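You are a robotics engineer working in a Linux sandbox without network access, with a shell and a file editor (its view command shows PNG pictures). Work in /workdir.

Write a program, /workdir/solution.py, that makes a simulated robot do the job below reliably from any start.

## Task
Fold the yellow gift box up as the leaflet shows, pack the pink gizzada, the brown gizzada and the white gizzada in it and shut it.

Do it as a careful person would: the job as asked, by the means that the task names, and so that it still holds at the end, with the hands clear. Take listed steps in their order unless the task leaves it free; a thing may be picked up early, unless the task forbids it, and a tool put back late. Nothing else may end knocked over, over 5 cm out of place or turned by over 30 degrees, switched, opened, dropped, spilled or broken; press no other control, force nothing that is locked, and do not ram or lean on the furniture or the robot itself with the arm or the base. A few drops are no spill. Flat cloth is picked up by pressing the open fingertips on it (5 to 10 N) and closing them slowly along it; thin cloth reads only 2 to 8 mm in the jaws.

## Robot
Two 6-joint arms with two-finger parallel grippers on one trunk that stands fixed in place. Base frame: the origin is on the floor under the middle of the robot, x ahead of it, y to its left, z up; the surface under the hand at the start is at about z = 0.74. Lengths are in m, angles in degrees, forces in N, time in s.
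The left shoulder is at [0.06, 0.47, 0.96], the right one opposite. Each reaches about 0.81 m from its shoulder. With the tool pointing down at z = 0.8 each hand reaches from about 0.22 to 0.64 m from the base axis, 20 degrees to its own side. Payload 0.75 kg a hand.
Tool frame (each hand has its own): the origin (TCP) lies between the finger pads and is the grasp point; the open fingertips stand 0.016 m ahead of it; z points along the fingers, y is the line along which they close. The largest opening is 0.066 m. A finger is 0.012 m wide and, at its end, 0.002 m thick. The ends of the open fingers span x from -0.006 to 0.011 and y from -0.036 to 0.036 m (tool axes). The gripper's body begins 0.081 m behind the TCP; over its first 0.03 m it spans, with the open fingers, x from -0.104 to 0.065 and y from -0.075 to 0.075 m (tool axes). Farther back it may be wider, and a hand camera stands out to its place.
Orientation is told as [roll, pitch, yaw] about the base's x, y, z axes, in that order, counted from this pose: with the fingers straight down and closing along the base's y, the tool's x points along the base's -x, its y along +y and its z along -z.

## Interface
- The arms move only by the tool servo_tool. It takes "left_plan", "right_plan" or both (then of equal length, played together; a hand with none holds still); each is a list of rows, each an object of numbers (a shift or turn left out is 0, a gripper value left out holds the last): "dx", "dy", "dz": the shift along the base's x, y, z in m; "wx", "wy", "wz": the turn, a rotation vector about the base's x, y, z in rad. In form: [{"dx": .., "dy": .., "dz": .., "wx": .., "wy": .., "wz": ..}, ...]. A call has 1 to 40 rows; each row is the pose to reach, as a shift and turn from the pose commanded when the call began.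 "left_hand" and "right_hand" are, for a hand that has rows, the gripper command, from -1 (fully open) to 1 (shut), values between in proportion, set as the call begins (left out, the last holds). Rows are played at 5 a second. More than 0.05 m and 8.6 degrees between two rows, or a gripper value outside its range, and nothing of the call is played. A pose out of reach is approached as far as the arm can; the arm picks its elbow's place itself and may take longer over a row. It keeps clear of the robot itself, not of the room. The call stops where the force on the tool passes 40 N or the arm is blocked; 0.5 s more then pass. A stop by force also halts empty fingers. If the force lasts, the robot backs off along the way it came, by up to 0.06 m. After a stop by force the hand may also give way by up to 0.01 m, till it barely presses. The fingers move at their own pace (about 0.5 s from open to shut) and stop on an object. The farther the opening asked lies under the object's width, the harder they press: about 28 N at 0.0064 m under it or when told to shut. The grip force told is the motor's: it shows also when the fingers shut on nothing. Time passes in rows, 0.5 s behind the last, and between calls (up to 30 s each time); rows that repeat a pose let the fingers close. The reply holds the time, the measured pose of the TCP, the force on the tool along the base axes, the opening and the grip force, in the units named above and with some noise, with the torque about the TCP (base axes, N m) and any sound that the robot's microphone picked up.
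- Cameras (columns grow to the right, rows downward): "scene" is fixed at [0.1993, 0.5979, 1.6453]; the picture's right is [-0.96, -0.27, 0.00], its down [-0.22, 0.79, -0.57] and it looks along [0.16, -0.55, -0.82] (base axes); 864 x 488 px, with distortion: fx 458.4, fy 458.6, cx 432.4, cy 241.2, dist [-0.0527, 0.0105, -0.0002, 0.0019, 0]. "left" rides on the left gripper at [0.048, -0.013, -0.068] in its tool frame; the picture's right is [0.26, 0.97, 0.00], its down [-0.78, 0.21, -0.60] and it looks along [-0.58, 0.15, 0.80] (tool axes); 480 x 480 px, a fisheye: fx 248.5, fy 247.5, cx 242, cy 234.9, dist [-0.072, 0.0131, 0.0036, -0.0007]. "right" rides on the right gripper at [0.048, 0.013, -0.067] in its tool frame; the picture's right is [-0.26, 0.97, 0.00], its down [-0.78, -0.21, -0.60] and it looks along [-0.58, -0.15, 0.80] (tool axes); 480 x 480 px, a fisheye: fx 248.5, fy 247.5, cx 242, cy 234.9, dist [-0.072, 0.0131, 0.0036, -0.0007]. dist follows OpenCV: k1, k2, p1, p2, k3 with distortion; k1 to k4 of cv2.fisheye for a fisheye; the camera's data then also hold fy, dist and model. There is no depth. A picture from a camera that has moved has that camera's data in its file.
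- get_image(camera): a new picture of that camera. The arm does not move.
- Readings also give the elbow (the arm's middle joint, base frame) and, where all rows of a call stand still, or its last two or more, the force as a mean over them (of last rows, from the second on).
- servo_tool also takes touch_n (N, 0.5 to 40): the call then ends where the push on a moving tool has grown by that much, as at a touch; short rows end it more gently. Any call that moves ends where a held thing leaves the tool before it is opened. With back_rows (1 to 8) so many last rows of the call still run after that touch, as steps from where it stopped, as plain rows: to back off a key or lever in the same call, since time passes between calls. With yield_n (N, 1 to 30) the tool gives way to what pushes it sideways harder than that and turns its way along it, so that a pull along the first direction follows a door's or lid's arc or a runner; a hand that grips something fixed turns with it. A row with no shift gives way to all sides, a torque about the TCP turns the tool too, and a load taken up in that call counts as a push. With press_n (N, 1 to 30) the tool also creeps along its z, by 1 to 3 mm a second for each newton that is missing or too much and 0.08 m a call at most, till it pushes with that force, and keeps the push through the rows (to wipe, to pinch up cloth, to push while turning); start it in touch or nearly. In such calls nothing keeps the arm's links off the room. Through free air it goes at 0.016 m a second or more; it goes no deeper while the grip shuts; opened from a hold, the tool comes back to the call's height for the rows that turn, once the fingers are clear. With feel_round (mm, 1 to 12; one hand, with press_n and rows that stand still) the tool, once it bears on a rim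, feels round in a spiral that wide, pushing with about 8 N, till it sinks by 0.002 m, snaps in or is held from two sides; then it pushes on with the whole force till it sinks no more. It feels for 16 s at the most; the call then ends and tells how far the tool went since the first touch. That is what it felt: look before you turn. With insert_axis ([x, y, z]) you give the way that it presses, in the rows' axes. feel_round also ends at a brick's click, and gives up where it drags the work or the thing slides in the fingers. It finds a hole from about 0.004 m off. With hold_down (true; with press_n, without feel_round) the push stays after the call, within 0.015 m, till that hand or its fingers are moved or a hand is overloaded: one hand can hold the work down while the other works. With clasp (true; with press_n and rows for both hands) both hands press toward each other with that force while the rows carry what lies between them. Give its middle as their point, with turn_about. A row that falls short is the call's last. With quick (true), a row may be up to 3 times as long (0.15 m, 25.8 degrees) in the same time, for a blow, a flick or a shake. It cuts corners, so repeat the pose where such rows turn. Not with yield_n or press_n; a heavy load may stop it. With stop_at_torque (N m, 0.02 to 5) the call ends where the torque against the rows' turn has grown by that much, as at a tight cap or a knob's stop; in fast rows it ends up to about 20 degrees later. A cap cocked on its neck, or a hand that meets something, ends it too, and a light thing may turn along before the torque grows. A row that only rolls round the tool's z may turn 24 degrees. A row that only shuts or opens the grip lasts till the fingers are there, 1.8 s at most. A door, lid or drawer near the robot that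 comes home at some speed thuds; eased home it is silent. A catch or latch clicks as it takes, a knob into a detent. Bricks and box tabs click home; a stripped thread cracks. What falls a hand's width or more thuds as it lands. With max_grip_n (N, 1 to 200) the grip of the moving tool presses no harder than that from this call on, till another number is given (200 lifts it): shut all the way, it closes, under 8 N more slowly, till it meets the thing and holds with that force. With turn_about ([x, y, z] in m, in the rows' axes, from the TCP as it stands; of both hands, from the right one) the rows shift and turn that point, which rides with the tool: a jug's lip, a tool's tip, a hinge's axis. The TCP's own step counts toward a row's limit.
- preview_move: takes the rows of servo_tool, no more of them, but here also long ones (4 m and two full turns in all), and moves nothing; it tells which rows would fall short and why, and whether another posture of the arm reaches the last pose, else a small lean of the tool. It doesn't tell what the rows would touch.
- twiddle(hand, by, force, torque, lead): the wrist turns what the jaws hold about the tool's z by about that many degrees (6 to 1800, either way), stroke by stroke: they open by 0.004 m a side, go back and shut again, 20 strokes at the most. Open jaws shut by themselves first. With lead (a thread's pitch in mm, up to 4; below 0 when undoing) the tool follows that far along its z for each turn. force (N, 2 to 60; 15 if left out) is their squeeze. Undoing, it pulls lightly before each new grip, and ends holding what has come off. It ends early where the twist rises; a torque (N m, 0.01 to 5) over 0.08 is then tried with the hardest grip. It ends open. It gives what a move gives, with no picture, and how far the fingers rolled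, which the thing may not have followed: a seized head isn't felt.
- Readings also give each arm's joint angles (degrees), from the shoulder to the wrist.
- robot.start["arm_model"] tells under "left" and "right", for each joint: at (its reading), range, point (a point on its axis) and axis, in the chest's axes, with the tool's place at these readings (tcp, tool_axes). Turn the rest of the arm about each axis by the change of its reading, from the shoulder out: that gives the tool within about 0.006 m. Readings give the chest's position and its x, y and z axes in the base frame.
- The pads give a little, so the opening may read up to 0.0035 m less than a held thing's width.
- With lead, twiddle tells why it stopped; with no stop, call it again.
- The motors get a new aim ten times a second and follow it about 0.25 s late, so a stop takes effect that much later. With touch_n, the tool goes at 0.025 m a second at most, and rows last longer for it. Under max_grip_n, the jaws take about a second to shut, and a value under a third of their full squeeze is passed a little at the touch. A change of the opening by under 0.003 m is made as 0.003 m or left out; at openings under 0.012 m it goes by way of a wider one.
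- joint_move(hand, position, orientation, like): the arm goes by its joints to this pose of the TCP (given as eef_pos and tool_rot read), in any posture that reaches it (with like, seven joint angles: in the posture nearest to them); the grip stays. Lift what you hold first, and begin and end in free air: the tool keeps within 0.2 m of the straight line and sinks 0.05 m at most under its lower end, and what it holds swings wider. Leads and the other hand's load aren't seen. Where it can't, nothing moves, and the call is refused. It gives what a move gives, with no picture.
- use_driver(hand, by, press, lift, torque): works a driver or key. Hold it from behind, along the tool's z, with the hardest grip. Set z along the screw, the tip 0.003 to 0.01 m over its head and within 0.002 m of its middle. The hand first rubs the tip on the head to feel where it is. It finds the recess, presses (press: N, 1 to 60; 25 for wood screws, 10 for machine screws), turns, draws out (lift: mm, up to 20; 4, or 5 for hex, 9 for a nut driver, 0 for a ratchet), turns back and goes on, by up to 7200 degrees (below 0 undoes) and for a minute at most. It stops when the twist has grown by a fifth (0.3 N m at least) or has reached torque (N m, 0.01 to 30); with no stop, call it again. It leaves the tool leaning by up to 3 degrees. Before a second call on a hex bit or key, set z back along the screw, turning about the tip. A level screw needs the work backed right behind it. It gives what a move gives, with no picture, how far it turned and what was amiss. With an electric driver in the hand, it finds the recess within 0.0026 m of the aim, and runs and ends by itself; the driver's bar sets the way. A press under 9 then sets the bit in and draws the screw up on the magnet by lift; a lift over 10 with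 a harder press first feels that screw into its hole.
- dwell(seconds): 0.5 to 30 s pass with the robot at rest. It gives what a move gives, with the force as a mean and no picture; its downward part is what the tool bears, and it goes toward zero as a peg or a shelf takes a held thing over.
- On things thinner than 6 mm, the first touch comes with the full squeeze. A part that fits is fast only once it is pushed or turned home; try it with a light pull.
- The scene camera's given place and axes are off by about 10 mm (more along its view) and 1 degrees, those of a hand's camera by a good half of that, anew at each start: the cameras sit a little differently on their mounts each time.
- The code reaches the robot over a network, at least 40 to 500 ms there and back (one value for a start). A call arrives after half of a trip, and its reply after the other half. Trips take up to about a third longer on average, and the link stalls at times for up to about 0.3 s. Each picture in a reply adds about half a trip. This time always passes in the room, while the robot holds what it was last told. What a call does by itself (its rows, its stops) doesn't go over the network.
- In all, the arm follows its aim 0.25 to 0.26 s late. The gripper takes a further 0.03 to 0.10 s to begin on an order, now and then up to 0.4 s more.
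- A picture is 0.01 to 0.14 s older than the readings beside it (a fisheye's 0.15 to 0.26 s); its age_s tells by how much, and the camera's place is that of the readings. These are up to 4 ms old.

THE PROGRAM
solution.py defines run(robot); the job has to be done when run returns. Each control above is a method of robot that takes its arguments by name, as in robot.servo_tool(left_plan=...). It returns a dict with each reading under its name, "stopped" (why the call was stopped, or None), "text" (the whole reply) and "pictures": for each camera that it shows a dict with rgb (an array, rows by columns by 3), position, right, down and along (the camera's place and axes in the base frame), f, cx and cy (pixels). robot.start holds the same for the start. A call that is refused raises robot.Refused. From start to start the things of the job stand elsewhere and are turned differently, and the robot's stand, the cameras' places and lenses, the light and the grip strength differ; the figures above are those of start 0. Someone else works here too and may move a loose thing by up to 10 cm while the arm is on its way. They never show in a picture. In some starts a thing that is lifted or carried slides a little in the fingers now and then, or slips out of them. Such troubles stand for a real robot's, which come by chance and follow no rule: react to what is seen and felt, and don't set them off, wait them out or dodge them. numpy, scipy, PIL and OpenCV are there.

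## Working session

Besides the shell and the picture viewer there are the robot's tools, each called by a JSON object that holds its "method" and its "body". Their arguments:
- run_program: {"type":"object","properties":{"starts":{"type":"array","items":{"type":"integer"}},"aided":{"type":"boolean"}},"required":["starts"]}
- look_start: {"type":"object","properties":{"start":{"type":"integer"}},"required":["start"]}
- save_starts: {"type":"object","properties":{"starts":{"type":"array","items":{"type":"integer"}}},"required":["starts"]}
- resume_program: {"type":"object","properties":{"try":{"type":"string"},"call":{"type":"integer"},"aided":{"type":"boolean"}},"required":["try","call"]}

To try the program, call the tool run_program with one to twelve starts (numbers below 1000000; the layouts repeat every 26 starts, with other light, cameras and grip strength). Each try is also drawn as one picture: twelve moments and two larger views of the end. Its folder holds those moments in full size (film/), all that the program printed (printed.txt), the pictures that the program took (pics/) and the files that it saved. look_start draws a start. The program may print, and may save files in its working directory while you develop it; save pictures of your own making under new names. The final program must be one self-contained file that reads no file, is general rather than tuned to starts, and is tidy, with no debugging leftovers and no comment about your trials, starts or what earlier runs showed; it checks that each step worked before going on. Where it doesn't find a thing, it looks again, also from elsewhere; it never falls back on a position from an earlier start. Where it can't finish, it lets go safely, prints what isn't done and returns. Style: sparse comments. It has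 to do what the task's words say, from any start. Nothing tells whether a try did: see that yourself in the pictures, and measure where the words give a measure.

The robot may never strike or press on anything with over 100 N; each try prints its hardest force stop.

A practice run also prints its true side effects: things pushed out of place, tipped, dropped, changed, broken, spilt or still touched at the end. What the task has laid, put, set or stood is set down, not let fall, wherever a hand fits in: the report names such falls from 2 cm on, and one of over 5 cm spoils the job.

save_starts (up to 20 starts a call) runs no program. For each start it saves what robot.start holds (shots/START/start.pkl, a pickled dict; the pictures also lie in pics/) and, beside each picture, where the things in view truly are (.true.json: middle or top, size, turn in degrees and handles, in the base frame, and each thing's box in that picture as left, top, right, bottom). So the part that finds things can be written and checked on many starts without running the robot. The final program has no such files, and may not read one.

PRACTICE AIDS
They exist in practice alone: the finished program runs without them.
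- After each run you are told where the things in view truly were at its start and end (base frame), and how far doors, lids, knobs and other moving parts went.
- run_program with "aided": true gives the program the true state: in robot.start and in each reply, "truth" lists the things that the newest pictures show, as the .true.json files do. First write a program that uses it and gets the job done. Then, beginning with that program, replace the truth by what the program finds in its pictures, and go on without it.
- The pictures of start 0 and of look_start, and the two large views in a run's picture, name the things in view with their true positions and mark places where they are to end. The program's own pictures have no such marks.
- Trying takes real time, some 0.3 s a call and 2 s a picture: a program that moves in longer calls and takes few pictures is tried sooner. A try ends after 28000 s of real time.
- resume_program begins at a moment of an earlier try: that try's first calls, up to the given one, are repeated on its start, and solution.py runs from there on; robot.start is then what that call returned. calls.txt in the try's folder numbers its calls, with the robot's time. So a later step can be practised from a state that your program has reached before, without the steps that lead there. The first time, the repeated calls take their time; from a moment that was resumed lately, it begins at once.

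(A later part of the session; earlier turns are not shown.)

```bash
cd /workdir && cat blank.py && cat sight.py
```

```text
from core import *

# ---------------------------------------------------------------- the box (x along it, y toward the lid)

CARD = 3.
WALL_Y, SIDE_X, EAR_X, WING_X, WALL, LID, TOP, INNER = 51.6, 108.2, 105., 97., 48., 99.5, 6.9, 46.


def mirrored(half):
    return half + [(-x, y) for x, y in half[::-1]]


# panel: (the panel that carries it, a point of its crease, the crease's axis and sense, outline on the flat blank)
PANELS = {
    'floor': (None, (0, 0), 0, 1, mirrored([(108.2, -51.6), (108.2, 51.6)])),
    'F': ('floor', (0, -51.6), 0, -1, mirrored([(5, -90.5), (11.5, -99.6), (105, -99.6), (105, -51.6)])),
    'B': ('floor', (0, 51.6), 0, 1, mirrored([(105, 51.6), (105, 99.6)])),
    'L': ('B', (0, 99.6), 0, 1, mirrored([(97, 99.6), (97, 199.1)])),
    'T': ('L', (0, 199.1), 0, 1, mirrored([(92.4, 199.1), (92.4, 222), (86, 236), (73, 241.5)])),
}
for side, sign in (('l', LEFT), ('r', RIGHT)):
    for part, carrier, crease, shape in (
            ('fe', 'F', 105, [(105, -97), (127, -97), (152, -81.7), (152, -57), (147, -52.5), (105, -52.5)]),
            ('be', 'B', 105, [(105, 52.5), (147, 52.5), (152, 57), (152, 81.7), (127, 97), (105, 97)]),
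            ('w', 'L', 97, [(97, 102), (112, 107.7), (126, 125), (136.4, 148), (136.4, 178.4), (97, 194)]),
            ('o', 'floor', 108.2, [(108.2, -51.6), (156.3, -51.6), (156.3, 51.6), (108.2, 51.6)]),
            ('t', side + 'o', 156.3, [(156.3, -48.5), (163.2, -48.5), (163.2, 48.5), (156.3, 48.5)]),
            ('i', side + 't', 163.2, [(163.2, -48.5), (209, -46), (209, -9), (212, -9), (212, 9), (209, 9), (209, 46), (163.2, 48.5)])):
        PANELS[side + part] = (carrier, (sign * crease, 0), 1, -sign, [(sign * x, y) for x, y in shape[::sign]])
HINGES = list(PANELS)[1:]


def folded(angle):
    """For each panel, the turn and shift that take it from the flat blank to its place."""
    poses = {'floor': (np.eye(3), ZERO)}
    for name in HINGES:
        carrier, point, axis, sense, _ = PANELS[name]
        (R, t), turn, point = poses[carrier], about(axis, sense * angle[name]), vec(*point, CARD / 2)
        poses[name] = R @ turn, t + R @ (point - turn @ point)
    return poses


class Frame:
    """A place on the table: x, y and yaw."""

    def __init__(self, *place):
        self.place = vec(*place)

    @property
    def yaw(self):
        return self.place[2]

    def world(self, p):
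        return p @ about(2, self.yaw).T + vec(*self.place[:2], TABLE)

    def local(self, p):
        return (p - vec(*self.place[:2], TABLE)) @ about(2, self.yaw)

    def way(self, k, p, facing=0, tilt=0, lean=0, finger=0, force=ZERO, corner=True):
        """A way in the box's frame, told for the right hand and mirrored for the left.

        facing: bearing of the camera's side of the hand; tilt: slope of the closing line; lean: turn about that line.
        p and force belong to the lowest corner of a fingertip that lies finger mm along the closing line."""
        R = about(2, facing) @ about(0, tilt) @ about(1, lean) @ np.diag([1., -1, -1])
        arm = R @ vec(np.clip(lean, -6, 6) * corner, finger, 0)
        M = about(2, self.yaw) @ np.diag([k, 1., 1])
        force = M @ force
        return Way(self.world((p - arm) * vec(k, 1, 1)), M @ R @ np.diag([1., k, 1]), force, np.cross(M @ arm, force))


class Box(Frame):
    def __init__(self):
        super().__init__(0, 0, 0)
        self.angle = dict.fromkeys(HINGES, 0.)

    def point(self, panel, p, **angles):
        R, t = folded({**self.angle, **angles})[panel]
        return R @ p + t

    def grasp(self, k, panel, x, y, bearing, back=0, force=ZERO, **angles):
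        """A way with the pads on both faces of a panel; x, y and the bearing of the wrist are told on the flat blank."""
        turn, shift = folded({**self.angle, **angles})[panel]
        R = turn @ about(2, bearing) @ np.array([[0, 0, -1.], [1, 0, 0], [0, -1, 0]])
        p = turn @ vec(x, y, CARD / 2) + shift - back * R[:, 2]
        M = about(2, self.yaw) @ np.diag([k, 1., 1])
        return Way(self.world(p * vec(k, 1, 1)), M @ R @ np.diag([1., k, 1]), M @ force)
from blank import *

# ---------------------------------------------------------------- pictures


def along_outline(corners, step):
    """Points along a closed outline, with the direction in which it runs there."""
    points, directions = [], []
    for a, b in zip(corners, np.roll(corners, -1, 0)):
        n = max(round(norm(b - a) / step), 1)
        points += [a + (b - a) * (i + .5) / n for i in range(n)]
        directions += [(b - a) / norm(b - a)] * n
    return np.array(points), np.array(directions)


OUTLINES = [along_outline(np.array([(x, y, CARD / 2) for x, y in panel[4]]), 4) for panel in PANELS.values()]
RIM, RIM_DIRECTION = map(np.concatenate, zip(*OUTLINES))
RIM_PANEL = np.repeat(range(len(PANELS)), [len(points) for points, _ in OUTLINES])
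RIM_SPLITS = np.flatnonzero(np.diff(RIM_PANEL)) + 1
FINGER = vec((-8, -2, 2), (8, -2, 2), (8, 4, 2), (-17, -2, -100), (16, 13, -28), (32, 27, -56), (32, 29, -75), (22, 29, -100))


def gripper_balls(way, width):
    """Centres and radii of balls that cover a gripper."""
    balls = [(0, s * (width / 2 + y), z, r) for s in (-1, 1) for y, z, r in ((3, -10, 10), (8, -30, 17), (13, -55, 27), (15, -80, 27))]
    balls += [(-5, y, -107, 29) for y in (-55, -20, 20, 55)] + [(44, y, -97, 21) for y in (-12, 12)]
    balls += [(-84, 0, -128, 35), (-50, 0, -135, 25), (0, 0, -140, 40), (0, 0, -180, 45), (0, 0, -220, 45)]
    balls = np.array(balls, float)
    return balls[:, :3] @ way.R.T + way.p, balls[:, 3]


def sample(image, pixels):
    flat = pixels.reshape(-1, pixels.shape[-2], 2).astype(np.float32)
    return cv2.remap(image, flat, None, cv2.INTER_LINEAR).reshape(pixels.shape[:-1] + image.shape[2:])


def shifted(camera, by):
    return camera[0] + by[:3], exp_rot(by[3:]) @ camera[1]


class View:
    """A picture of a hand's camera. Its evidence is 1 on card, -1 on the background and 0 where the robot may hide either."""

    def __init__(self, picture, arms, k):
        self.k, self.q, self.picture = k, arms[k].q, picture
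        self.camera = arms[k].camera(self.q, arms[k].errors)
        self.rgb = cv2.GaussianBlur(picture['rgb'].astype(np.float32), (0, 0), .7)
        red, green, blue = np.moveaxis(self.rgb, 2, 0)
        self.yellow = green - (red + 2 * blue) / 3
        card = (self.yellow > .17 * red + 1) & (red > 1.4 * blue) & (red > 55)
        self.open = self.unhidden(arms)
        self.evidence = np.where(card, 1, -1. * ((red > 95) & (red > .85 * blue))).astype(np.float32) * self.open

    def unhidden(self, arms):
        mask = np.zeros(self.yellow.shape, np.uint8)
        cv2.circle(mask, (round(self.picture['cx']), round(self.picture['cy'])), 245, 1, -1)
        cv2.rectangle(mask, (0, 0), (mask.shape[1] - 1, mask.shape[0] - 1), 0, 3)
        p, R = arms[self.k].pose()[:2]
        for side in (-1, 1):
            corners = (FINGER + (0, arms[self.k].width / 2, 0)) * (1, side, 1) @ R.T + p
            points = np.linspace(corners[:, None], corners[None], 5).reshape(-1, 3)
            cv2.fillConvexPoly(mask, cv2.convexHull(self.project(points).astype(np.int32)), 0)
        return mask

    def project(self, points, camera=None):
        p, R = camera or self.camera
        x, y, z = np.moveaxis((points - p) @ R, -1, 0)
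        r, lens = np.hypot(x, y) + 1e-9, self.picture
        t = np.minimum(np.arctan2(r, z), 1.5)
        scale = t * np.polyval([*lens['dist'][::-1], 1], t * t) / r
        return np.stack([x * scale * lens['f'] + lens['cx'], y * scale * lens['fy'] + lens['cy']], -1)

    def rim(self, box):
        """The outlines of the panels' faces that are turned to the camera, on the flat blank."""
        eye = box.local(self.camera[0])
        faces = [np.sign((eye - t) @ R[:, 2] - CARD / 2) for R, t in folded(box.angle).values()]
        return RIM + np.outer(np.array(faces)[RIM_PANEL], (0, 0, CARD / 2))

    def silhouette(self, pixels):
        mask = np.zeros(self.yellow.shape, np.uint8)
        for outline in np.split(np.round(pixels * 8).astype(np.int32), RIM_SPLITS):
            cv2.fillPoly(mask, [outline], 1, shift=3)
        return mask

    def cover(self, box):
        return self.silhouette(self.project(placed(box, RIM, RIM_PANEL)))

    def score(self, box):
        return cv2.sumElems(self.evidence * self.cover(box))[0]

    def edges(self, box, reach, camera=None):
        """Pairs points on the box's silhouette with the edges of card that lie within reach (pixels) of them."""
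        rim = self.rim(box)
        pixels = self.project(placed(box, rim, RIM_PANEL), camera)
        run = self.project(placed(box, rim + RIM_DIRECTION, RIM_PANEL), camera) - pixels
        normal = run[:, ::-1] * (1, -1) / (norm(run)[:, None] + 1e-9)
        mask = cv2.morphologyEx(self.silhouette(pixels), cv2.MORPH_CLOSE, np.ones((3, 3))).astype(np.float32)
        sides = sample(mask, pixels[:, None] + normal[:, None] * vec(-4, -2, 2, 4)[:, None])
        outward = sides @ vec(.5, .5, -.5, -.5)
        index = np.flatnonzero((abs(outward) > .85) & (norm(run) > .15))
        pixels, normal = pixels[index], normal[index] * np.sign(outward[index])[:, None]
        if not len(index):
            return Edges(rim[index], index, pixels, normal)
        steps = np.arange(-reach - 4, reach + 4.1, .5)
        line = pixels[:, None] + normal[:, None] * steps[:, None]
        yellow, evidence = sample(self.yellow, line), sample(self.evidence, line)
        at = np.arange(8, len(steps) - 8)
        drop = lambda i: np.take_along_axis(yellow, i - 2, 1) - np.take_along_axis(yellow, i + 2, 1)
        strength = drop(at[None]) * (evidence[:, at - 4] > .6) * (evidence[:, at + 8] < -.6)
        best = at[strength.argmax(1)][:, None]
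        before, peak, after = (drop(best + i)[:, 0] for i in (-1, 0, 1))
        found = (strength.max(1) > 8) & (peak >= np.maximum(before, after))
        offset = steps[best[:, 0]] + .25 * (after - before) / (2 * peak - before - after + 1e-6)
        return Edges(rim[index][found], RIM_PANEL[index][found], (pixels + normal * offset[:, None])[found], normal[found])

    def misfit(self, box, edges, camera=None):
        return ((self.project(placed(box, edges.points, edges.panel), camera) - edges.pixels) * edges.normal).sum(1)


Edges = namedtuple('Edges', 'points panel pixels normal')


def placed(box, points, panel):
    turns, shifts = map(np.array, zip(*folded(box.angle).values()))
    return box.world(np.einsum('nij,nj->ni', turns[panel], points) + shifts[panel])


def changed(box, place=ZERO, **angles):
    other = Box()
    other.place, other.angle = box.place + place, {**box.angle, **angles}
    return other


def climb(views, box, steps):
    """Shifts and turns the box till it covers the card in the pictures best."""
    best = sum(view.score(box) for view in views)
    moves = np.r_[np.eye(3), -np.eye(3)] * (1, 1, .4)
    for step in steps:
        while True:
            trials = [changed(box, step * move) for move in moves]
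            scores = [sum(view.score(trial) for view in views) for trial in trials]
            if max(scores) <= best:
                break
            best, box = max(scores), trials[np.argmax(scores)]
    return best, box


def search(views, box):
    """Finds the box wherever it stands on the table."""
    starts = []
    for x, y, yaw in np.mgrid[300:560:80, -160:161:80, -180:180:30].reshape(3, -1).T:
        trial = changed(box, vec(x, y, yaw) - box.place)
        starts.append((sum(view.score(trial) for view in views), trial))
    starts.sort(key=lambda start: -start[0])
    return max((climb(views, trial, (24, 12, 6)) for _, trial in starts[:12]), key=lambda found: found[0])[1]


def agreement(views, box):
    """The share of the pixels on and around the box's silhouette that are as they should be."""
    right = wrong = 0
    for view in views:
        cover = view.cover(box)
        sign = view.evidence * (2. * cover - 1)
        near = cv2.dilate(cover, np.ones((25, 25))) - cv2.erode(cover, np.ones((25, 25))) > 0
        right, wrong = right + (sign[near] > 0).sum(), wrong + (sign[near] < 0).sum()
    return right / (right + wrong + 1)


def robustly(residuals, x, count, scale, trust=.2, rounds=4):
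    """Least squares in which the first count residuals may be outliers; gives the solution and its information."""
    for _ in range(rounds):
        r = residuals(x)
        J = np.column_stack([(residuals(x + step) - r) / .01 for step in .01 * np.eye(len(x))])
        weight = np.ones(len(r))
        weight[:count] = trust / scale ** 2 / (1 + (r[:count] / scale) ** 2)
        information = J.T * weight @ J
        x = x - np.linalg.solve(information, J.T @ (weight * r))
    return x, information


def fit_camera(view, box):
    """Where the camera truly was as seen from the flat blank, with the covariance of that; None if it can't be told."""
    box = climb([view], box, (12, 6, 3))[1]
    x = np.zeros(6)
    for reach in (20, 14, 9, 5, 3, 2):
        edges = view.edges(box, reach, shifted(view.camera, x))
        if len(edges.panel) < 60:
            return None
        residuals = lambda x: np.r_[view.misfit(box, edges, shifted(view.camera, x)), x / (20, 20, 20, 5, 5, 5)]
        x, information = robustly(residuals, x, len(edges.panel), max(reach / 4, .6))
    if (abs(residuals(x)[:-6]) < 1).mean() < .75:
        return None
    p, R = shifted(view.camera, x)
    turn = np.kron(np.eye(2), about(2, -box.yaw))
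    return box.local(p), about(2, -box.yaw) @ R, turn @ np.linalg.inv(information) @ turn.T


Sighting = namedtuple('Sighting', 'k q stay p R covariance')
ERROR_SPREAD = np.repeat([2.5, 7, 7, .6], [6, 3, 3, 3])
MODEL_SPREAD = np.repeat([.6, .1], 3)


def fit_arms(arms, sightings, places):
    """Sets the arms' errors from sightings of the blank; gives its place at each stay and how ill each sighting fits."""
    whiten = [np.linalg.inv(np.linalg.cholesky(s.covariance + np.diag(MODEL_SPREAD ** 2))) for s in sightings]

    def residuals(x):
        errors, frames = dict(zip(NAME, x[:30].reshape(2, 15))), [Frame(*place) for place in x[30:].reshape(-1, 3)]
        r = []
        for s, W in zip(sightings, whiten):
            (p, R), frame = arms[s.k].camera(s.q, errors[s.k]), frames[s.stay]
            r.append(W @ np.r_[frame.local(p) - s.p, log_rot(about(2, -frame.yaw) @ R @ s.R.T)])
        return np.r_[np.ravel(r), x[:30] / np.tile(ERROR_SPREAD, 2), (x[30:] - np.ravel(places)) / 200]
    x, count = np.r_[arms[LEFT].errors, arms[RIGHT].errors, np.ravel(places)], 6 * len(sightings)
    for scale in (100, 10, 3):
        x = robustly(residuals, x, count, scale, scale ** 2, 2)[0]
    arms[LEFT].errors, arms[RIGHT].errors = x[:30].reshape(2, 15)
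    return list(x[30:].reshape(-1, 3)), norm(residuals(x)[:count].reshape(-1, 6))


# ---------------------------------------------------------------- the table and what else is on it

CAKES = 'pink', 'brown', 'white'
CAKE_TOP = 15.5


def grid(low, high, step, height):
    x, y = np.mgrid[low[0]:high[0]:step, low[1]:high[1]:step]
    return np.stack([x, y, np.full(x.shape, TABLE + height)], -1)


def plan_view(view, points, slant):
    """The picture's colours at points of a level plane, and where it shows them no more aslant than slant."""
    pixels, ray = view.project(points), view.camera[0] - points
    return sample(view.rgb, pixels), (sample(255 * view.open, pixels) > 250) & (ray[..., 2] > cos(slant) * norm(ray))


def yellowness(rgb):
    return rgb @ vec(-1 / 3, 1, -2 / 3) / (rgb[..., 0] + 20)


def find_cakes(views, low=(170, -560), high=(780, 560), step=2., height=0):
    """The gizzadas' middles by colour: each is a filling with a yellower crust all round it."""
    points = grid(low, high, step, height + CAKE_TOP)
    total, count, colour = np.zeros(points.shape[:2]), np.full(points.shape[:2], 1e-3), np.zeros(points.shape)
    disc = cv2.getStructuringElement(cv2.MORPH_ELLIPSE, (int(20 / step) * 2 + 1,) * 2)
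    for view in views:
        rgb, seen = plan_view(view, points, 56)
        tint = cv2.GaussianBlur(yellowness(rgb), (0, 0), 1.3 / step)
        at = lambda r, a: cv2.warpAffine(tint, vec((1, 0, r * cos(a) / step), (0, 1, r * sin(a) / step)), tint.shape[::-1])
        rise = np.sort([np.clip(at(21.5, a) - at(14.5, a), -.05, .1) for a in range(0, 360, 24)], axis=0)
        weight = cv2.erode(seen.astype(np.uint8), disc, borderValue=0) / norm(view.camera[0] - points) ** 2 * 1e5
        total += weight * rise[1:9].mean(0)
        count += weight
        colour += weight[..., None] * cv2.GaussianBlur(rgb, (0, 0), 6 / step)
    score, cakes = cv2.GaussianBlur(total / count, (0, 0), 1.5 / step), {}
    while score.max() > .018 and len(cakes) < len(CAKES):
        at = np.unravel_index(score.argmax(), score.shape)
        distance, rgb = norm(points - points[at]), colour[at] / count[at]
        peak = np.maximum(score - .7 * score[at], 0) * (distance < 10)
        name = 'white' if rgb[1] > .82 * rgb[0] else 'pink' if yellowness(rgb) < -.12 else 'brown'
        print('   cake', name, round(score[at], 3), points[at], rgb.round(), round(yellowness(rgb), 2))
        cakes.setdefault(name, np.tensordot(peak, points[..., :2], 2) / peak.sum())
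        score[distance < 40] = 0
    print('   rest', round(score.max(), 3))
    return cakes


def survey_table(views, box):
    """The x of the table's near edge, and points that the leaflet stands on or over."""
    points = grid((120, -420), (860, 420), 4., 0)
    votes = np.zeros((4, *points.shape[:2]))
    for view in views:
        rgb, seen = plan_view(view, points, 68)
        (red, green, blue), card = np.moveaxis(rgb, 2, 0), sample(view.evidence, view.project(points)) > .5
        votes += np.array([np.ones_like(seen), card, ~card & (green < .76 * red) & (red > 70), (green > .84 * red) & (red > 90)]) * seen
    seen, (card, wood, white) = votes[0] > 0, votes[1:] > votes[0] / 2
    blank = np.zeros(seen.shape, np.uint8)
    blank[tuple(np.clip((placed(box, RIM, RIM_PANEL) - points[0, 0])[:, :2] / 4, 0, np.array(seen.shape) - 1).astype(int).T)] = 1
    cv2.fillConvexPoly(blank, cv2.convexHull(cv2.findNonZero(blank)), 1)
    bare = seen & (cv2.dilate(blank, np.ones((5, 5))) == 0)
    share = (wood & bare).sum(1) / (bare.sum(1) + 1)
    edge = points[np.flatnonzero((share < .2) & (points[:, 0, 0] < 400)).max(initial=0), 0, 0] + 2
    drawings = cv2.morphologyEx((card & bare & (points[..., 0] > 480)).astype(np.uint8), cv2.MORPH_OPEN, np.ones((5, 5)))
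    near = cv2.distanceTransform(1 - drawings, cv2.DIST_L2, 3) < 20
    sheet = cv2.morphologyEx((near & bare & (white | card)).astype(np.uint8), cv2.MORPH_OPEN, np.ones((3, 3)))
    return edge, points[::2, ::2][sheet[::2, ::2] > 0][:, :2]
```

```bash
cd /workdir && cat eyes.py && cat ops.py
```

```text
from sight import *

BASE = Frame(0, 0, -90)
GAZES = ((0, 0, 15, 330), (0, 0, 50, 290), (-45, 0, 35, 290), (-90, 0, 10, 300), (-90, -30, 10, 280), (-135, -25, -15, 280),
         (0, 30, 25, 280), (0, -25, 25, 280), (45, 10, 20, 290), (90, 20, -10, 300), (90, 45, 0, 260), (90, 15, -35, 280),
         (0, 0, 62, 250), (0, 0, 25, 220))


class Eyes(Rig):
    def __init__(self, robot):
        super().__init__(robot)
        self.box = Box()
        self.sightings, self.stays = [], []

    def note(self, tag=''):
        pass

    def view(self, k):
        return View(self.robot.get_image(camera=NAME[k])['pictures'][NAME[k]], self.arm, k)

    def clearance(self, k, way, width=66):
        centres, radii = gripper_balls(way, width)
        x, z = centres[:, 0], centres[:, 2]
        return (np.minimum(np.maximum(x - 195, z - 890), 590 + .3 * (z - TABLE) - x) - radii).min()

    def gaze(self, k, target, facing, tilt, lean, distance):
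        """A way from which the hand's camera sees target, drawn in toward the shoulder where it must be."""
        R = BASE.way(k, ZERO, facing, tilt, lean).R
        off = np.interp(R[2, 2], (-.85, -.5), (12, -3))
        p = target - R @ (distance * vec(-sin(off), 0, cos(off)) + MOUNT * (1, k, 1))
        for x, y in sorted(np.mgrid[-90:91:30, 0:151:30].reshape(2, -1).T, key=norm):
            way = Way(p + (x, -k * y, 0), R)
            if self.arm[k].reaches(way, 9) and self.clearance(k, way) > 20:
                return way

    def stand_by(self, hands):
        self.travel({k: BASE.way(k, (370, 400, 210), 0, 0, 10) for k in hands}, 150, opening=66)

    def settled_view(self, k):
        self.move({k: self.arm[k].target()})
        return self.view(k)

    def find_blank(self):
        self.travel({k: BASE.way(k, (150, 400, 240), 0, 0, 22) for k in NAME}, 240, opening=66)
        self.box = search([self.settled_view(k) for k in NAME], self.box)

    def sight_blank(self, gazes):
        self.stays.append(self.box.place)
        for k in NAME:
            self.stand_by([-k])
            for gaze in gazes:
                way = self.gaze(k, self.box.world(vec(0, 40, 0)), *gaze)
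                if way is None:
                    print('no gaze', k, gaze)
                    continue
                self.travel({k: way}, 0)
                view = self.settled_view(k)
                fit = fit_camera(view, self.box)
                if fit:
                    self.sightings.append(Sighting(k, view.q, len(self.stays) - 1, *fit))
                else:
                    print('no fit', k, gaze)
            self.stand_by([k])
        self.stays, misfits = fit_arms(self.arm, self.sightings, self.stays)
        self.box.place = self.stays[-1]
        print(misfits.round(1), [a.errors.round(1) for a in self.arm.values()])
from eyes import *

SWEEP = (29, 13), (20, 25), (6, 31), (-10, 31), (-22, 27)


class Job(Eyes):
    def raise_hands(self, hands, by, opening=None):
        ways = {k: self.arm[k].target() for k in hands}
        self.move({k: [Way(w.p, w.R), Way(w.p + (0, 0, by), w.R)] for k, w in ways.items()}, opening=opening)

    def pin(self, k, x, y, force, tilt, lean, facing=0, over=30):
        way = lambda z, f=0: self.box.way(k, (x, y, z), facing, tilt, lean, force=(0, 0, -f))
        self.travel({k: way(30)}, over, opening=0)
        self.move({k: [way(12), way(CARD), way(CARD, force)]}, speed=40, rest=1)

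    def pry(self, hands, x, y, facing, lean, grip, end=-28):
        """Bends up a flat flap: one fingertip holds the blank down at x, y while the other lifts the flap's edge."""
        level = dict.fromkeys(hands, .8)

        def ways(z, tilt, width=66, press=0):
            return {k: self.box.way(k, (x, y, z), facing, level[k] + tilt, lean, -width / 2, (0, 0, -press)) for k in hands}

        def arc(tilts, press=12):
            return {k: [ways(2, t, np.interp(t, (-30, 0), (55, 59)), press)[k] for t in tilts] for k in hands}

        self.travel(ways(14, 4), 50, opening=66)
        self.move({k: [ways(5, 4)[k], ways(5, 4, press=7)[k]] for k in hands}, speed=25, rest=2)
        table = {k: self.arm[k].fingertip(1)[2] for k in hands}
        for _ in range(3):
            self.move(ways(2, 0, press=12), rest=2)
            hover = {k: self.arm[k].fingertip(1)[2] - table[k] for k in hands}
            for k in hands:
                level[k] += (hover[k] + .35) / 1.15 if hover[k] > .3 else -1
            print('   hover', {k: round(h, 1) for k, h in hover.items()}, level)
            if min(hover.values()) > .3:
                break
            level.update({k: level[k] - (h + .35) / 1.15 for k, h in hover.items() if h > .3})
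        self.move(ways(2, 0, press=12))
        self.move(ways(2, 0, 59, 12), opening=44, grip=grip, rest=5)
        self.note('grip')
        self.move(arc((-1, -2.5)), turn=4)
        self.move(arc(np.linspace(-4, end, 5)), turn=18)
        self.note('lift')
        held = min(self.arm[k].width for k in hands) > 48
        if held:
            self.wait(4)
        self.move(arc((-20, -12), 8), turn=25)
        self.move(ways(35, 0), opening=66, speed=60)
        self.note('free')
        return held

    def lift_front(self):
        return self.pry(NAME, 78, -39, 0, 22, 13)

    def bear_down(self, k, most=26):
        """Presses harder till the fingertips are down at their way."""
        for _ in range(3):
            way = self.arm[k].target()
            short = self.arm[k].pose().p[2] - way.p[2]
            print('   short', round(short, 1), way.force.round())
            if short < .8 or way.force[2] <= -most:
                break
            self.move({k: way._replace(force=vec(*way.force[:2], max(way.force[2] - 2 * short, -most)))}, rest=2)

    def fold_front(self):
        def way(a, r, deep=0, force=ZERO):
            p = (24, -WALL_Y - r * cos(a) - CARD / 2 * sin(a), CARD / 2 * (1 - cos(a)) + r * sin(a) - deep)
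            return self.box.way(RIGHT, p, 0, 3, 40, 33, force)
        start = self.box.angle['F']
        deep = min(WALL * sin(start) - 2, 9)
        self.travel({RIGHT: way(0, 55, -20)}, 0)
        self.pin(LEFT, 6, 12, 22, 0, 40)
        self.move({RIGHT: [way(0, 55, -2), way(start, WALL, deep)]}, speed=40)
        up = [way(a, WALL, deep, (0, np.interp(a, (30, 90), (8, 6)), 4 * cos(a))) for a in np.linspace(start, 90, 8)]
        over = [way(a, WALL - deep, 0, np.interp(a, (130, 153), (7, 14)) * vec(0, .7 * sin(a), cos(a))) for a in np.linspace(100, 153, 6)]
        self.move({LEFT: self.arm[LEFT].target()._replace(force=self.box.way(LEFT, ZERO, force=(0, -3, -22)).force)})
        self.move({RIGHT: up + over}, speed=40)
        self.note('down')
        self.wait(6)
        self.note('dwell')
        self.move({RIGHT: [way(a, WALL - deep) for a in (150, 130, 110, 90, 70)] + [way(70, 80)]}, speed=50)
        self.raise_hands([LEFT], 60)
        self.park([RIGHT])
        self.box.angle['F'] = 86
        self.note('free')

    def park(self, hands, over=90):
        self.travel({k: self.box.way(k, (190, -45, 100), 0, 0, 15) for k in hands}, over)

    def hold(self, k, lift=0, tip=0, press=0, up=0):
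        """The way of a hand that has the front wall between its pads; tip leans the wall outward."""
        return self.box.way(k, (42, -WALL_Y - (14 + up) * sin(tip), (14 + up) * cos(tip) + CARD / 2 + lift), 0, tip, self.lean, force=(0, 0, -press))

    def clamp(self, k, x, y, lean=32):
        """Takes the front wall, slides the box to x, y, square to the robot, and holds it down."""
        tip, self.lean = np.clip(90 - self.box.angle['F'], -5, 6), lean
        self.travel({k: self.hold(k, 0, tip, up=46)}, 70, opening=44)
        self.move({k: self.hold(k, 0, tip)}, speed=60)
        self.jaws([k], 0, grip=25, rest=4)
        self.note('clamped')
        self.box.place = vec(x, y, -90)
        self.move({k: [self.hold(k, 0, tip), self.hold(k, press=10)]}, speed=40, turn=15, rest=2)
        self.note('placed')

    def unclamp(self, k):
        self.move({k: self.hold(k)}, speed=40)
        self.jaws([k], 36)
        self.move({k: self.hold(k, up=55)})

    def fold_back(self):
        box = self.box

        def scoop(x, z, width=30):
            return box.way(RIGHT, (x, 163, z), 90, 50, 0, width / 2)

        def carry(a, press=0, bend=1):
            wing, bearing = np.interp(a, (10, 40, 70, 110, 148), (38, 22, 8, 0, -12)), np.interp(a, (10, 70), (0, 25))
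            force = 3.2 * bend * vec(0, -sin(a), cos(a)) - press * vec(0, cos(a), sin(a))
            return box.grasp(RIGHT, 'rw', 116, 163, bearing, force=force, B=a, L=6 * bend * min(a / 30, 1), rw=wing)

        def push(a, z=-1, press=0):
            return box.way(LEFT, box.point('B', (0, WALL_Y + 40, z), B=a), 0, 0, 20, force=(0, 0, -press))
        tip = min(90 - box.angle['F'], 3)
        self.travel({RIGHT: scoop(185, 14, 66)}, 50, opening=66)
        self.move({LEFT: self.hold(LEFT, 25, tip + 10)}, rest=2)
        self.note('hoisted')
        self.move({RIGHT: [scoop(170, 4, 66), scoop(120, 4, 66)]}, speed=50)
        self.note('under')
        self.unclamp(LEFT)
        self.pin(LEFT, 0, 6, 18, 22, 10, over=70)
        self.note('pinned')
        self.move({RIGHT: scoop(124, 14)}, opening=30, speed=30)
        self.move({RIGHT: carry(8, bend=0)}, opening=0, grip=25, speed=30, rest=3)
        self.note('grip')
        self.move({RIGHT: [carry(a) for a in np.linspace(20, 86, 6)] + [carry(86, 14)]}, speed=60)
        self.note('up')
        self.move({LEFT: [box.way(LEFT, p, 0, 22, 10) for p in ((0, 6, CARD), (0, -5, 70), (200, -30, 90))]})
        self.note('unpinned')
        self.move({RIGHT: [carry(a, np.interp(a, (90, 130), (14, 5))) for a in np.linspace(95, 138, 5)]}, speed=60)
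        self.note('over')
        self.travel({LEFT: push(138, -30)}, 130)
        self.move({LEFT: [push(138, -3), push(146, press=8), push(156, press=14)]}, speed=25)
        self.move({RIGHT: carry(148, bend=0)})
        self.note('pushed')
        self.bear_down(LEFT, 30)
        self.note('down')
        self.wait(8)
        self.note('dwell')
        self.move({LEFT: [push(145), push(138, -20)]}, speed=40)
        self.park([LEFT], 130)
        self.move({RIGHT: [carry(a, bend=0) for a in (130, 110, 90)]}, speed=60)
        self.jaws([RIGHT], 30)
        w = self.arm[RIGHT].target()
        self.move({RIGHT: Way(w.p - 50 * w.R[:, 2], w.R)})
        self.park([RIGHT])
        box.angle.update(B=90, rw=5)
        self.note('free')

    def fold_ear(self, k, side):
        """Sweeps an ear round with one finger and pinches it flat against its wall."""
        def way(u, v, width=0):
            return self.box.way(k, (EAR_X + u, side * (WALL_Y - v), 26), 0, 0, 56, side * width / 2, corner=False)
        self.travel({k: way(70, -52)}, 0, opening=0)
        self.move({k: [way(46 * cos(a) - 16, 46 * sin(a) - 12) for a in (-60, -40, -20, 0)]}, speed=70)
        self.note('swept')
        self.move({k: [way(u, v, 50) for u, v in ((29, 13), (20, 25), (6, 31), (-10, 31), (-22, 27))]}, opening=50, speed=45)
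        self.note('round')
        self.jaws([k], 0, grip=20, rest=15)
        self.note('pinched')
        self.jaws([k], 56)
        self.note('open')
        self.move({k: way(75, 2)}, speed=80)
        self.box.angle[NAME[k][0] + ('be' if side > 0 else 'fe')] = 97
        self.note('free')

    def fold_ears(self, k):
        self.travel({k: self.box.way(k, (215, -60, 75), 0, 0, 45)}, 0)
        for side in (-1, 1):
            self.fold_ear(k, side)
        self.park([k])

    def raise_side(self, k):
        box = self.box

        def hand(p, force=ZERO):
            return box.way(k, p, 90, 18, -9, 33, force, corner=False)

        def lift(a, more=0):
            bend = np.clip(a / 3, 0, 5) + more / 2
            edge = box.point('ri', (211, -5, 0), ro=a, rt=bend, ri=bend)
            total = a + 2 * bend
            slope, deep = max(total, 72), np.interp(total, (45, 85), (14, 15))
            along, normal = vec(cos(total), 0, sin(total)), vec(-sin(total), 0, cos(total))
            force = 1.5 * normal - np.interp(total, (40, 65), (4, 0)) * along
            return hand(edge - deep * vec(cos(slope), 0, sin(slope)), force)

        self.travel({k: hand((232, -5, 12))}, 40, opening=66)
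        self.move({-k: self.hold(-k, 20, 4)}, rest=2)
        self.note('hoisted')
        self.move({k: [hand((225, -5, 2)), hand((206, -5, 2), (-3, 0, 0))]}, speed=30)
        self.note('under')
        self.move({-k: [self.hold(-k), self.hold(-k, press=12)], k: [lift(8), lift(10)]}, speed=20)
        self.note('lowered')
        for a in ((15, 22), (30, 45), (60, 75, 90)):
            self.move({k: [lift(x) for x in a]}, speed=40)
            self.note(f'lift {a[-1]:.0f}')
        self.move({k: [lift(90, more) for more in (15, 30, 45)]}, speed=50)
        self.note('over')
        self.move({k: [hand(p) for p in ((110, -5, 95), (165, -5, 85), (190, -5, 100))]})
        box.angle.update({NAME[k][0] + part: a for part, a in zip('oti', (45, 10, 10))})
        self.note('free')

    def roll_side(self, k):
        box = self.box
        outer, top, inner = (box.angle[NAME[k][0] + part] for part in 'oti')

        def hand(p, tilt=15, width=48, force=ZERO):
            return box.way(k, p, 90, tilt, -9, -width / 2, force, corner=False)

        def face(a, z=-1):
            return box.point('ri', (197, -5, z), ro=a, rt=top, ri=inner)

        def roll(total):
            rt = np.interp(total, (90, 140, 200, 245, 270), (0, 36, 90, 90, 72))
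            p = box.point('ri', (np.interp(total, (205, 240), (197, 203)), -5, -1), ro=90, rt=rt, ri=total - 90 - rt)
            tilt = np.interp(total, (140, 160, 185, 215, 240), (15, 22, 20, 0, -15))
            width = min((110 - p[0]) * cos(tilt) - ((51 if tilt < 0 else p[2]) - p[2]) * sin(tilt), 48) if total > 170 else 48
            return hand(p, tilt, width, 4.5 * vec(-max(sin(total), 0), 0, cos(total))), width

        start = face(outer, -18)
        self.move({k: [hand(vec(start[0] + 5, -5, 110)), hand(start)]}, opening=48)
        self.move({k: [hand(face(a)) for a in np.linspace(outer, 90, 4)] + [roll(a)[0] for a in (140, 160, 170)]}, speed=50)
        self.note('upright')
        for total in (185, 200, 215, 226, 236, 245, 252, 260, 270):
            way, width = roll(total)
            try:
                self.move({k: way}, opening=width, speed=60, grip=200)
            except Slipped:
                self.move({k: way}, opening=width, speed=60)
            self.note(f'roll {total}')
        self.jaws([k], 0, grip=9, rest=5)
        self.note('squeeze')
        def pinch(z, tilt, press=0):
            return box.way(k, (105, -5, z), 90, tilt, -9, force=(0, 0, -press), corner=False)
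        self.move({k: pinch(17, -3)}, rest=2, turn=15)
        self.note('level')
        clicks = self.clicks
        for z, f in ((16, 10), (13, 18), (10, 24), (7, 28)):
            self.move({k: pinch(z, -3, f)}, rest=3)
            self.note('down')
            if self.clicks > clicks: break
        self.move({k: pinch(12, -3)})
        self.jaws([k], 44)
        self.note('open')
        self.raise_hands([k], 65)
        box.angle.update({NAME[k][0] + part: 90 for part in 'oti'})
        self.note('free')

    def pick(self, k, spot, lean):
        def way(z):
            return spot.way(k, (0, 0, z), 90, 0, lean, corner=False)
        self.travel({k: way(40)}, 60, opening=66)
        self.move({k: way(7)}, speed=50, rest=1)
        self.note('round')
        self.jaws([k], 40, grip=3.5, rest=7)
        self.note('gripped')
        self.move({k: way(20)}, speed=50)
        self.note('lifted')

    def inside(self, k, x, z, y=3):
        return self.box.way(k, (k * x, y, z), 90, 0, -20, corner=False)

    def enter(self, k, x):
        self.travel({k: self.inside(k, k * 200, 40, -30)}, 40)
        self.move({k: [self.inside(k, k * 180, 72, -25), self.inside(k, x, 72, -15), self.inside(k, x, 66)]})

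    def leave(self, k, x):
        self.move({k: [self.inside(k, x, 66), self.inside(k, x, 72, -15), self.inside(k, k * 200, 72, -30)]})

    def put(self, k, x):
        self.move({k: self.inside(k, x, 26)}, speed=50, firm=[k])
        self.note('above')
        self.move({k: self.inside(k, x, CARD + 6)}, speed=30, rest=1, firm=[k])
        self.note('down')
        self.jaws([k], 58, grip=200)
        self.note('open')
        self.move({k: self.inside(k, x, 40)}, speed=60)
        self.note('free')

    def spread(self, k):
        self.move({k: self.inside(k, 0, 40)}, opening=0, grip=200, rest=1)
        self.move({k: self.inside(k, 0, 11)}, speed=60, firm=[k])
        for width in (24, 34, 44, 54):
            self.jaws([k], width, rest=1)
        self.note('spread')

    def fold_tuck(self, k, end=138):
        """One hand holds the lid by its side, the other rolls the flap over by its edge."""
        box = self.box

        def way(flap, force=0, up=0):
            p = box.point('T', (30, np.interp(flap, (45, 95), (241.5, 237)), 0), T=flap) + (0, 0, up + max(flap - 90, 0) / 10)
            slant = np.interp(flap, (0, 10, 30, 80, 140), (0, 7, 2, -5, -42))
            return box.way(k, p, 90, 20, 0, force=force * vec(0, -sin(slant), -cos(slant)), corner=False)

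        def steady(x, force=ZERO):
            p = box.point('L', (x, WALL_Y + WALL + 60 + (x - 80) * .27, CARD / 2))
            return box.way(-k, p, 0, 0, 75, force=force, corner=False)
        flap = box.angle['T']
        self.travel({-k: steady(165)}, 0, opening=44)
        self.move({-k: steady(80)}, speed=80)
        self.jaws([-k], 0, grip=200, rest=4)
        self.note('steadied')
        self.travel({k: way(flap, 0, 18)}, 215, opening=0)
        self.move({k: [way(flap), way(flap, 12)]}, speed=30, rest=1)
        self.note('on')
        for a in (8, 16, 30, 50, 70, 95, 115, end, end):
            box.angle['T'] = a
            back = np.interp(a, (8, 30, 90, 135), (4, 3.5, 3, -3))
            self.move({k: way(a, np.interp(a, (16, 30, 60), (13, 9, 6.5))), -k: steady(80, vec(0, back, -3))},
                      speed=25, firm=NAME if a > 120 else ())
            self.note(f'tuck {a}')
        self.wait(5)
        self.note('dwell')
        self.move({k: [way(a, force) for a, force in ((120, 4), (100, 2), (80, 0))] + [way(80, 0, 30)], -k: steady(80)}, speed=50)
        box.angle['T'] = 80
        self.jaws([-k], 30)
        self.move({-k: steady(170)}, speed=80)
        self.note('free')

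    def ridge(self, k, x, ahead=0, up=0, force=ZERO, **angles):
        """A way with the shut fingertips on the crease between the lid and the tuck flap."""
        p = self.box.point('L', (x, WALL_Y + WALL + LID, CARD / 2), **angles) + (0, -ahead, up + CARD / 2)
        return self.box.way(k, p, 90, 20, -5, force=force, corner=False)

    def fold_wing(self, k):
        box = self.box

        def way(u, v, width=0, force=0):
            a = np.degrees(np.arctan2(max(v, 0), u))
            p = box.point('L', (WING_X + u, WALL_Y + WALL + 48, CARD / 2 + v))
            return box.way(k, p, 0, 0, 70, width / 2, force * vec(-sin(a), -cos(a), 0), corner=False)
        self.travel({-k: self.ridge(-k, -30, 3, 20)}, 170, opening=0)
        self.move({-k: [self.ridge(-k, -30, 3), self.ridge(-k, -30, 3, 0, (0, 0, -16))]}, speed=30, rest=1)
        self.note('pinned')
        self.travel({k: way(80, -28)}, 0, opening=0)
        self.move({k: [way(26, -28), way(26, -12)]}, speed=70)
        self.note('behind')
        for u, v in SWEEP:
            self.move({k: way(.85 * u, .88 * v, 50, 2)}, opening=50, speed=45)
            self.note('sweep')
        self.move({k: way(-22, 27, 50)}, opening=0, grip=20, rest=5)
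        self.note('pinched')
        self.wait(1.8)
        self.note('dwell')
        self.move({k: way(-22, 18)}, opening=66, grip=200, rest=2)
        self.note('open')
        self.move({k: way(80, 18)}, speed=80)
        box.angle[NAME[k][0] + 'w'] = 96
        self.raise_hands([-k], 25)
        self.note('free')

    def shut(self, k):
        """One hand starts the lid by its crease, then steers the tuck flap behind the front wall as the other presses."""
        box = self.box

        def carry(a):
            return self.ridge(-k, 55, 0, 0, (0, -np.interp(a, (0, 30), (2, 0)), -np.interp(a, (0, 15, 45), (12, 9, 3))), L=a)

        def press(a, force=3, up=0):
            p = box.point('L', (5, WALL_Y + WALL + 60, 0), L=a) + (0, 0, up)
            return box.way(k, p, 30, 0, 40, force=force * vec(0, -.5, -1))

        def steer(a, flap, force=0, off=0):
            p = box.point('T', (0, WALL_Y + WALL + LID + np.interp(a, (58, 70), (31, 20)), -1), L=a, T=flap)
            return box.way(-k, p + off * vec(1, -.2, .7), -65, 10, 56, force=(0, force, 0), corner=False)
        self.travel({-k: self.ridge(-k, 55, 0, 20)}, 170, opening=0)
        self.move({-k: [self.ridge(-k, 55), self.ridge(-k, 55, 0, 0, (0, 0, -12))]}, speed=30, rest=1)
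        self.note('on')
        self.move({-k: [carry(a) for a in (8, 15, 30, 46)]}, speed=40)
        box.angle['L'] = 46
        self.note('lid 46')
        self.travel({k: press(46, 0, 25)}, 130, opening=0)
        self.move({k: [press(46, 0), press(48, 2.5)]}, speed=30, rest=1)
        self.note('pressed')
        self.move({-k: self.ridge(-k, 100, 25, 30, L=46)})
        self.note('handed')
        self.travel({-k: steer(48, 68, 0, 40)}, 0)
        self.move({-k: steer(48, 68)}, speed=60)
        self.note('before')
        for a, flap, force in ((48, 95, 2), (50, 110, 3.5), (55, 111, 3.5), (60, 111, 3.5), (65, 110, 4), (70, 109, 5), (73, 108, 5)):
            box.angle['L'] = a
            self.move({k: press(a), -k: steer(a, flap, force)}, speed=25, firm=NAME)
            self.note(f'lid {a}')
        self.move({-k: [steer(73, 85), steer(73, 85, 0, 60)]})
        self.note('alone')
        self.park([-k], 0)
        for a, force in ((80, 6), (86, 8), (91, 10), (91, 16)):
            box.angle['L'] = a
            self.move({k: press(a, force)}, speed=30, rest=1)
            self.note(f'lid {a}')
        self.wait(6)
        self.note('press')
        self.move({k: [press(90, 0), press(90, 0, 20)]}, speed=30)
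        self.note('lifted')
        self.raise_hands([k], 60)
        self.note('free')
```

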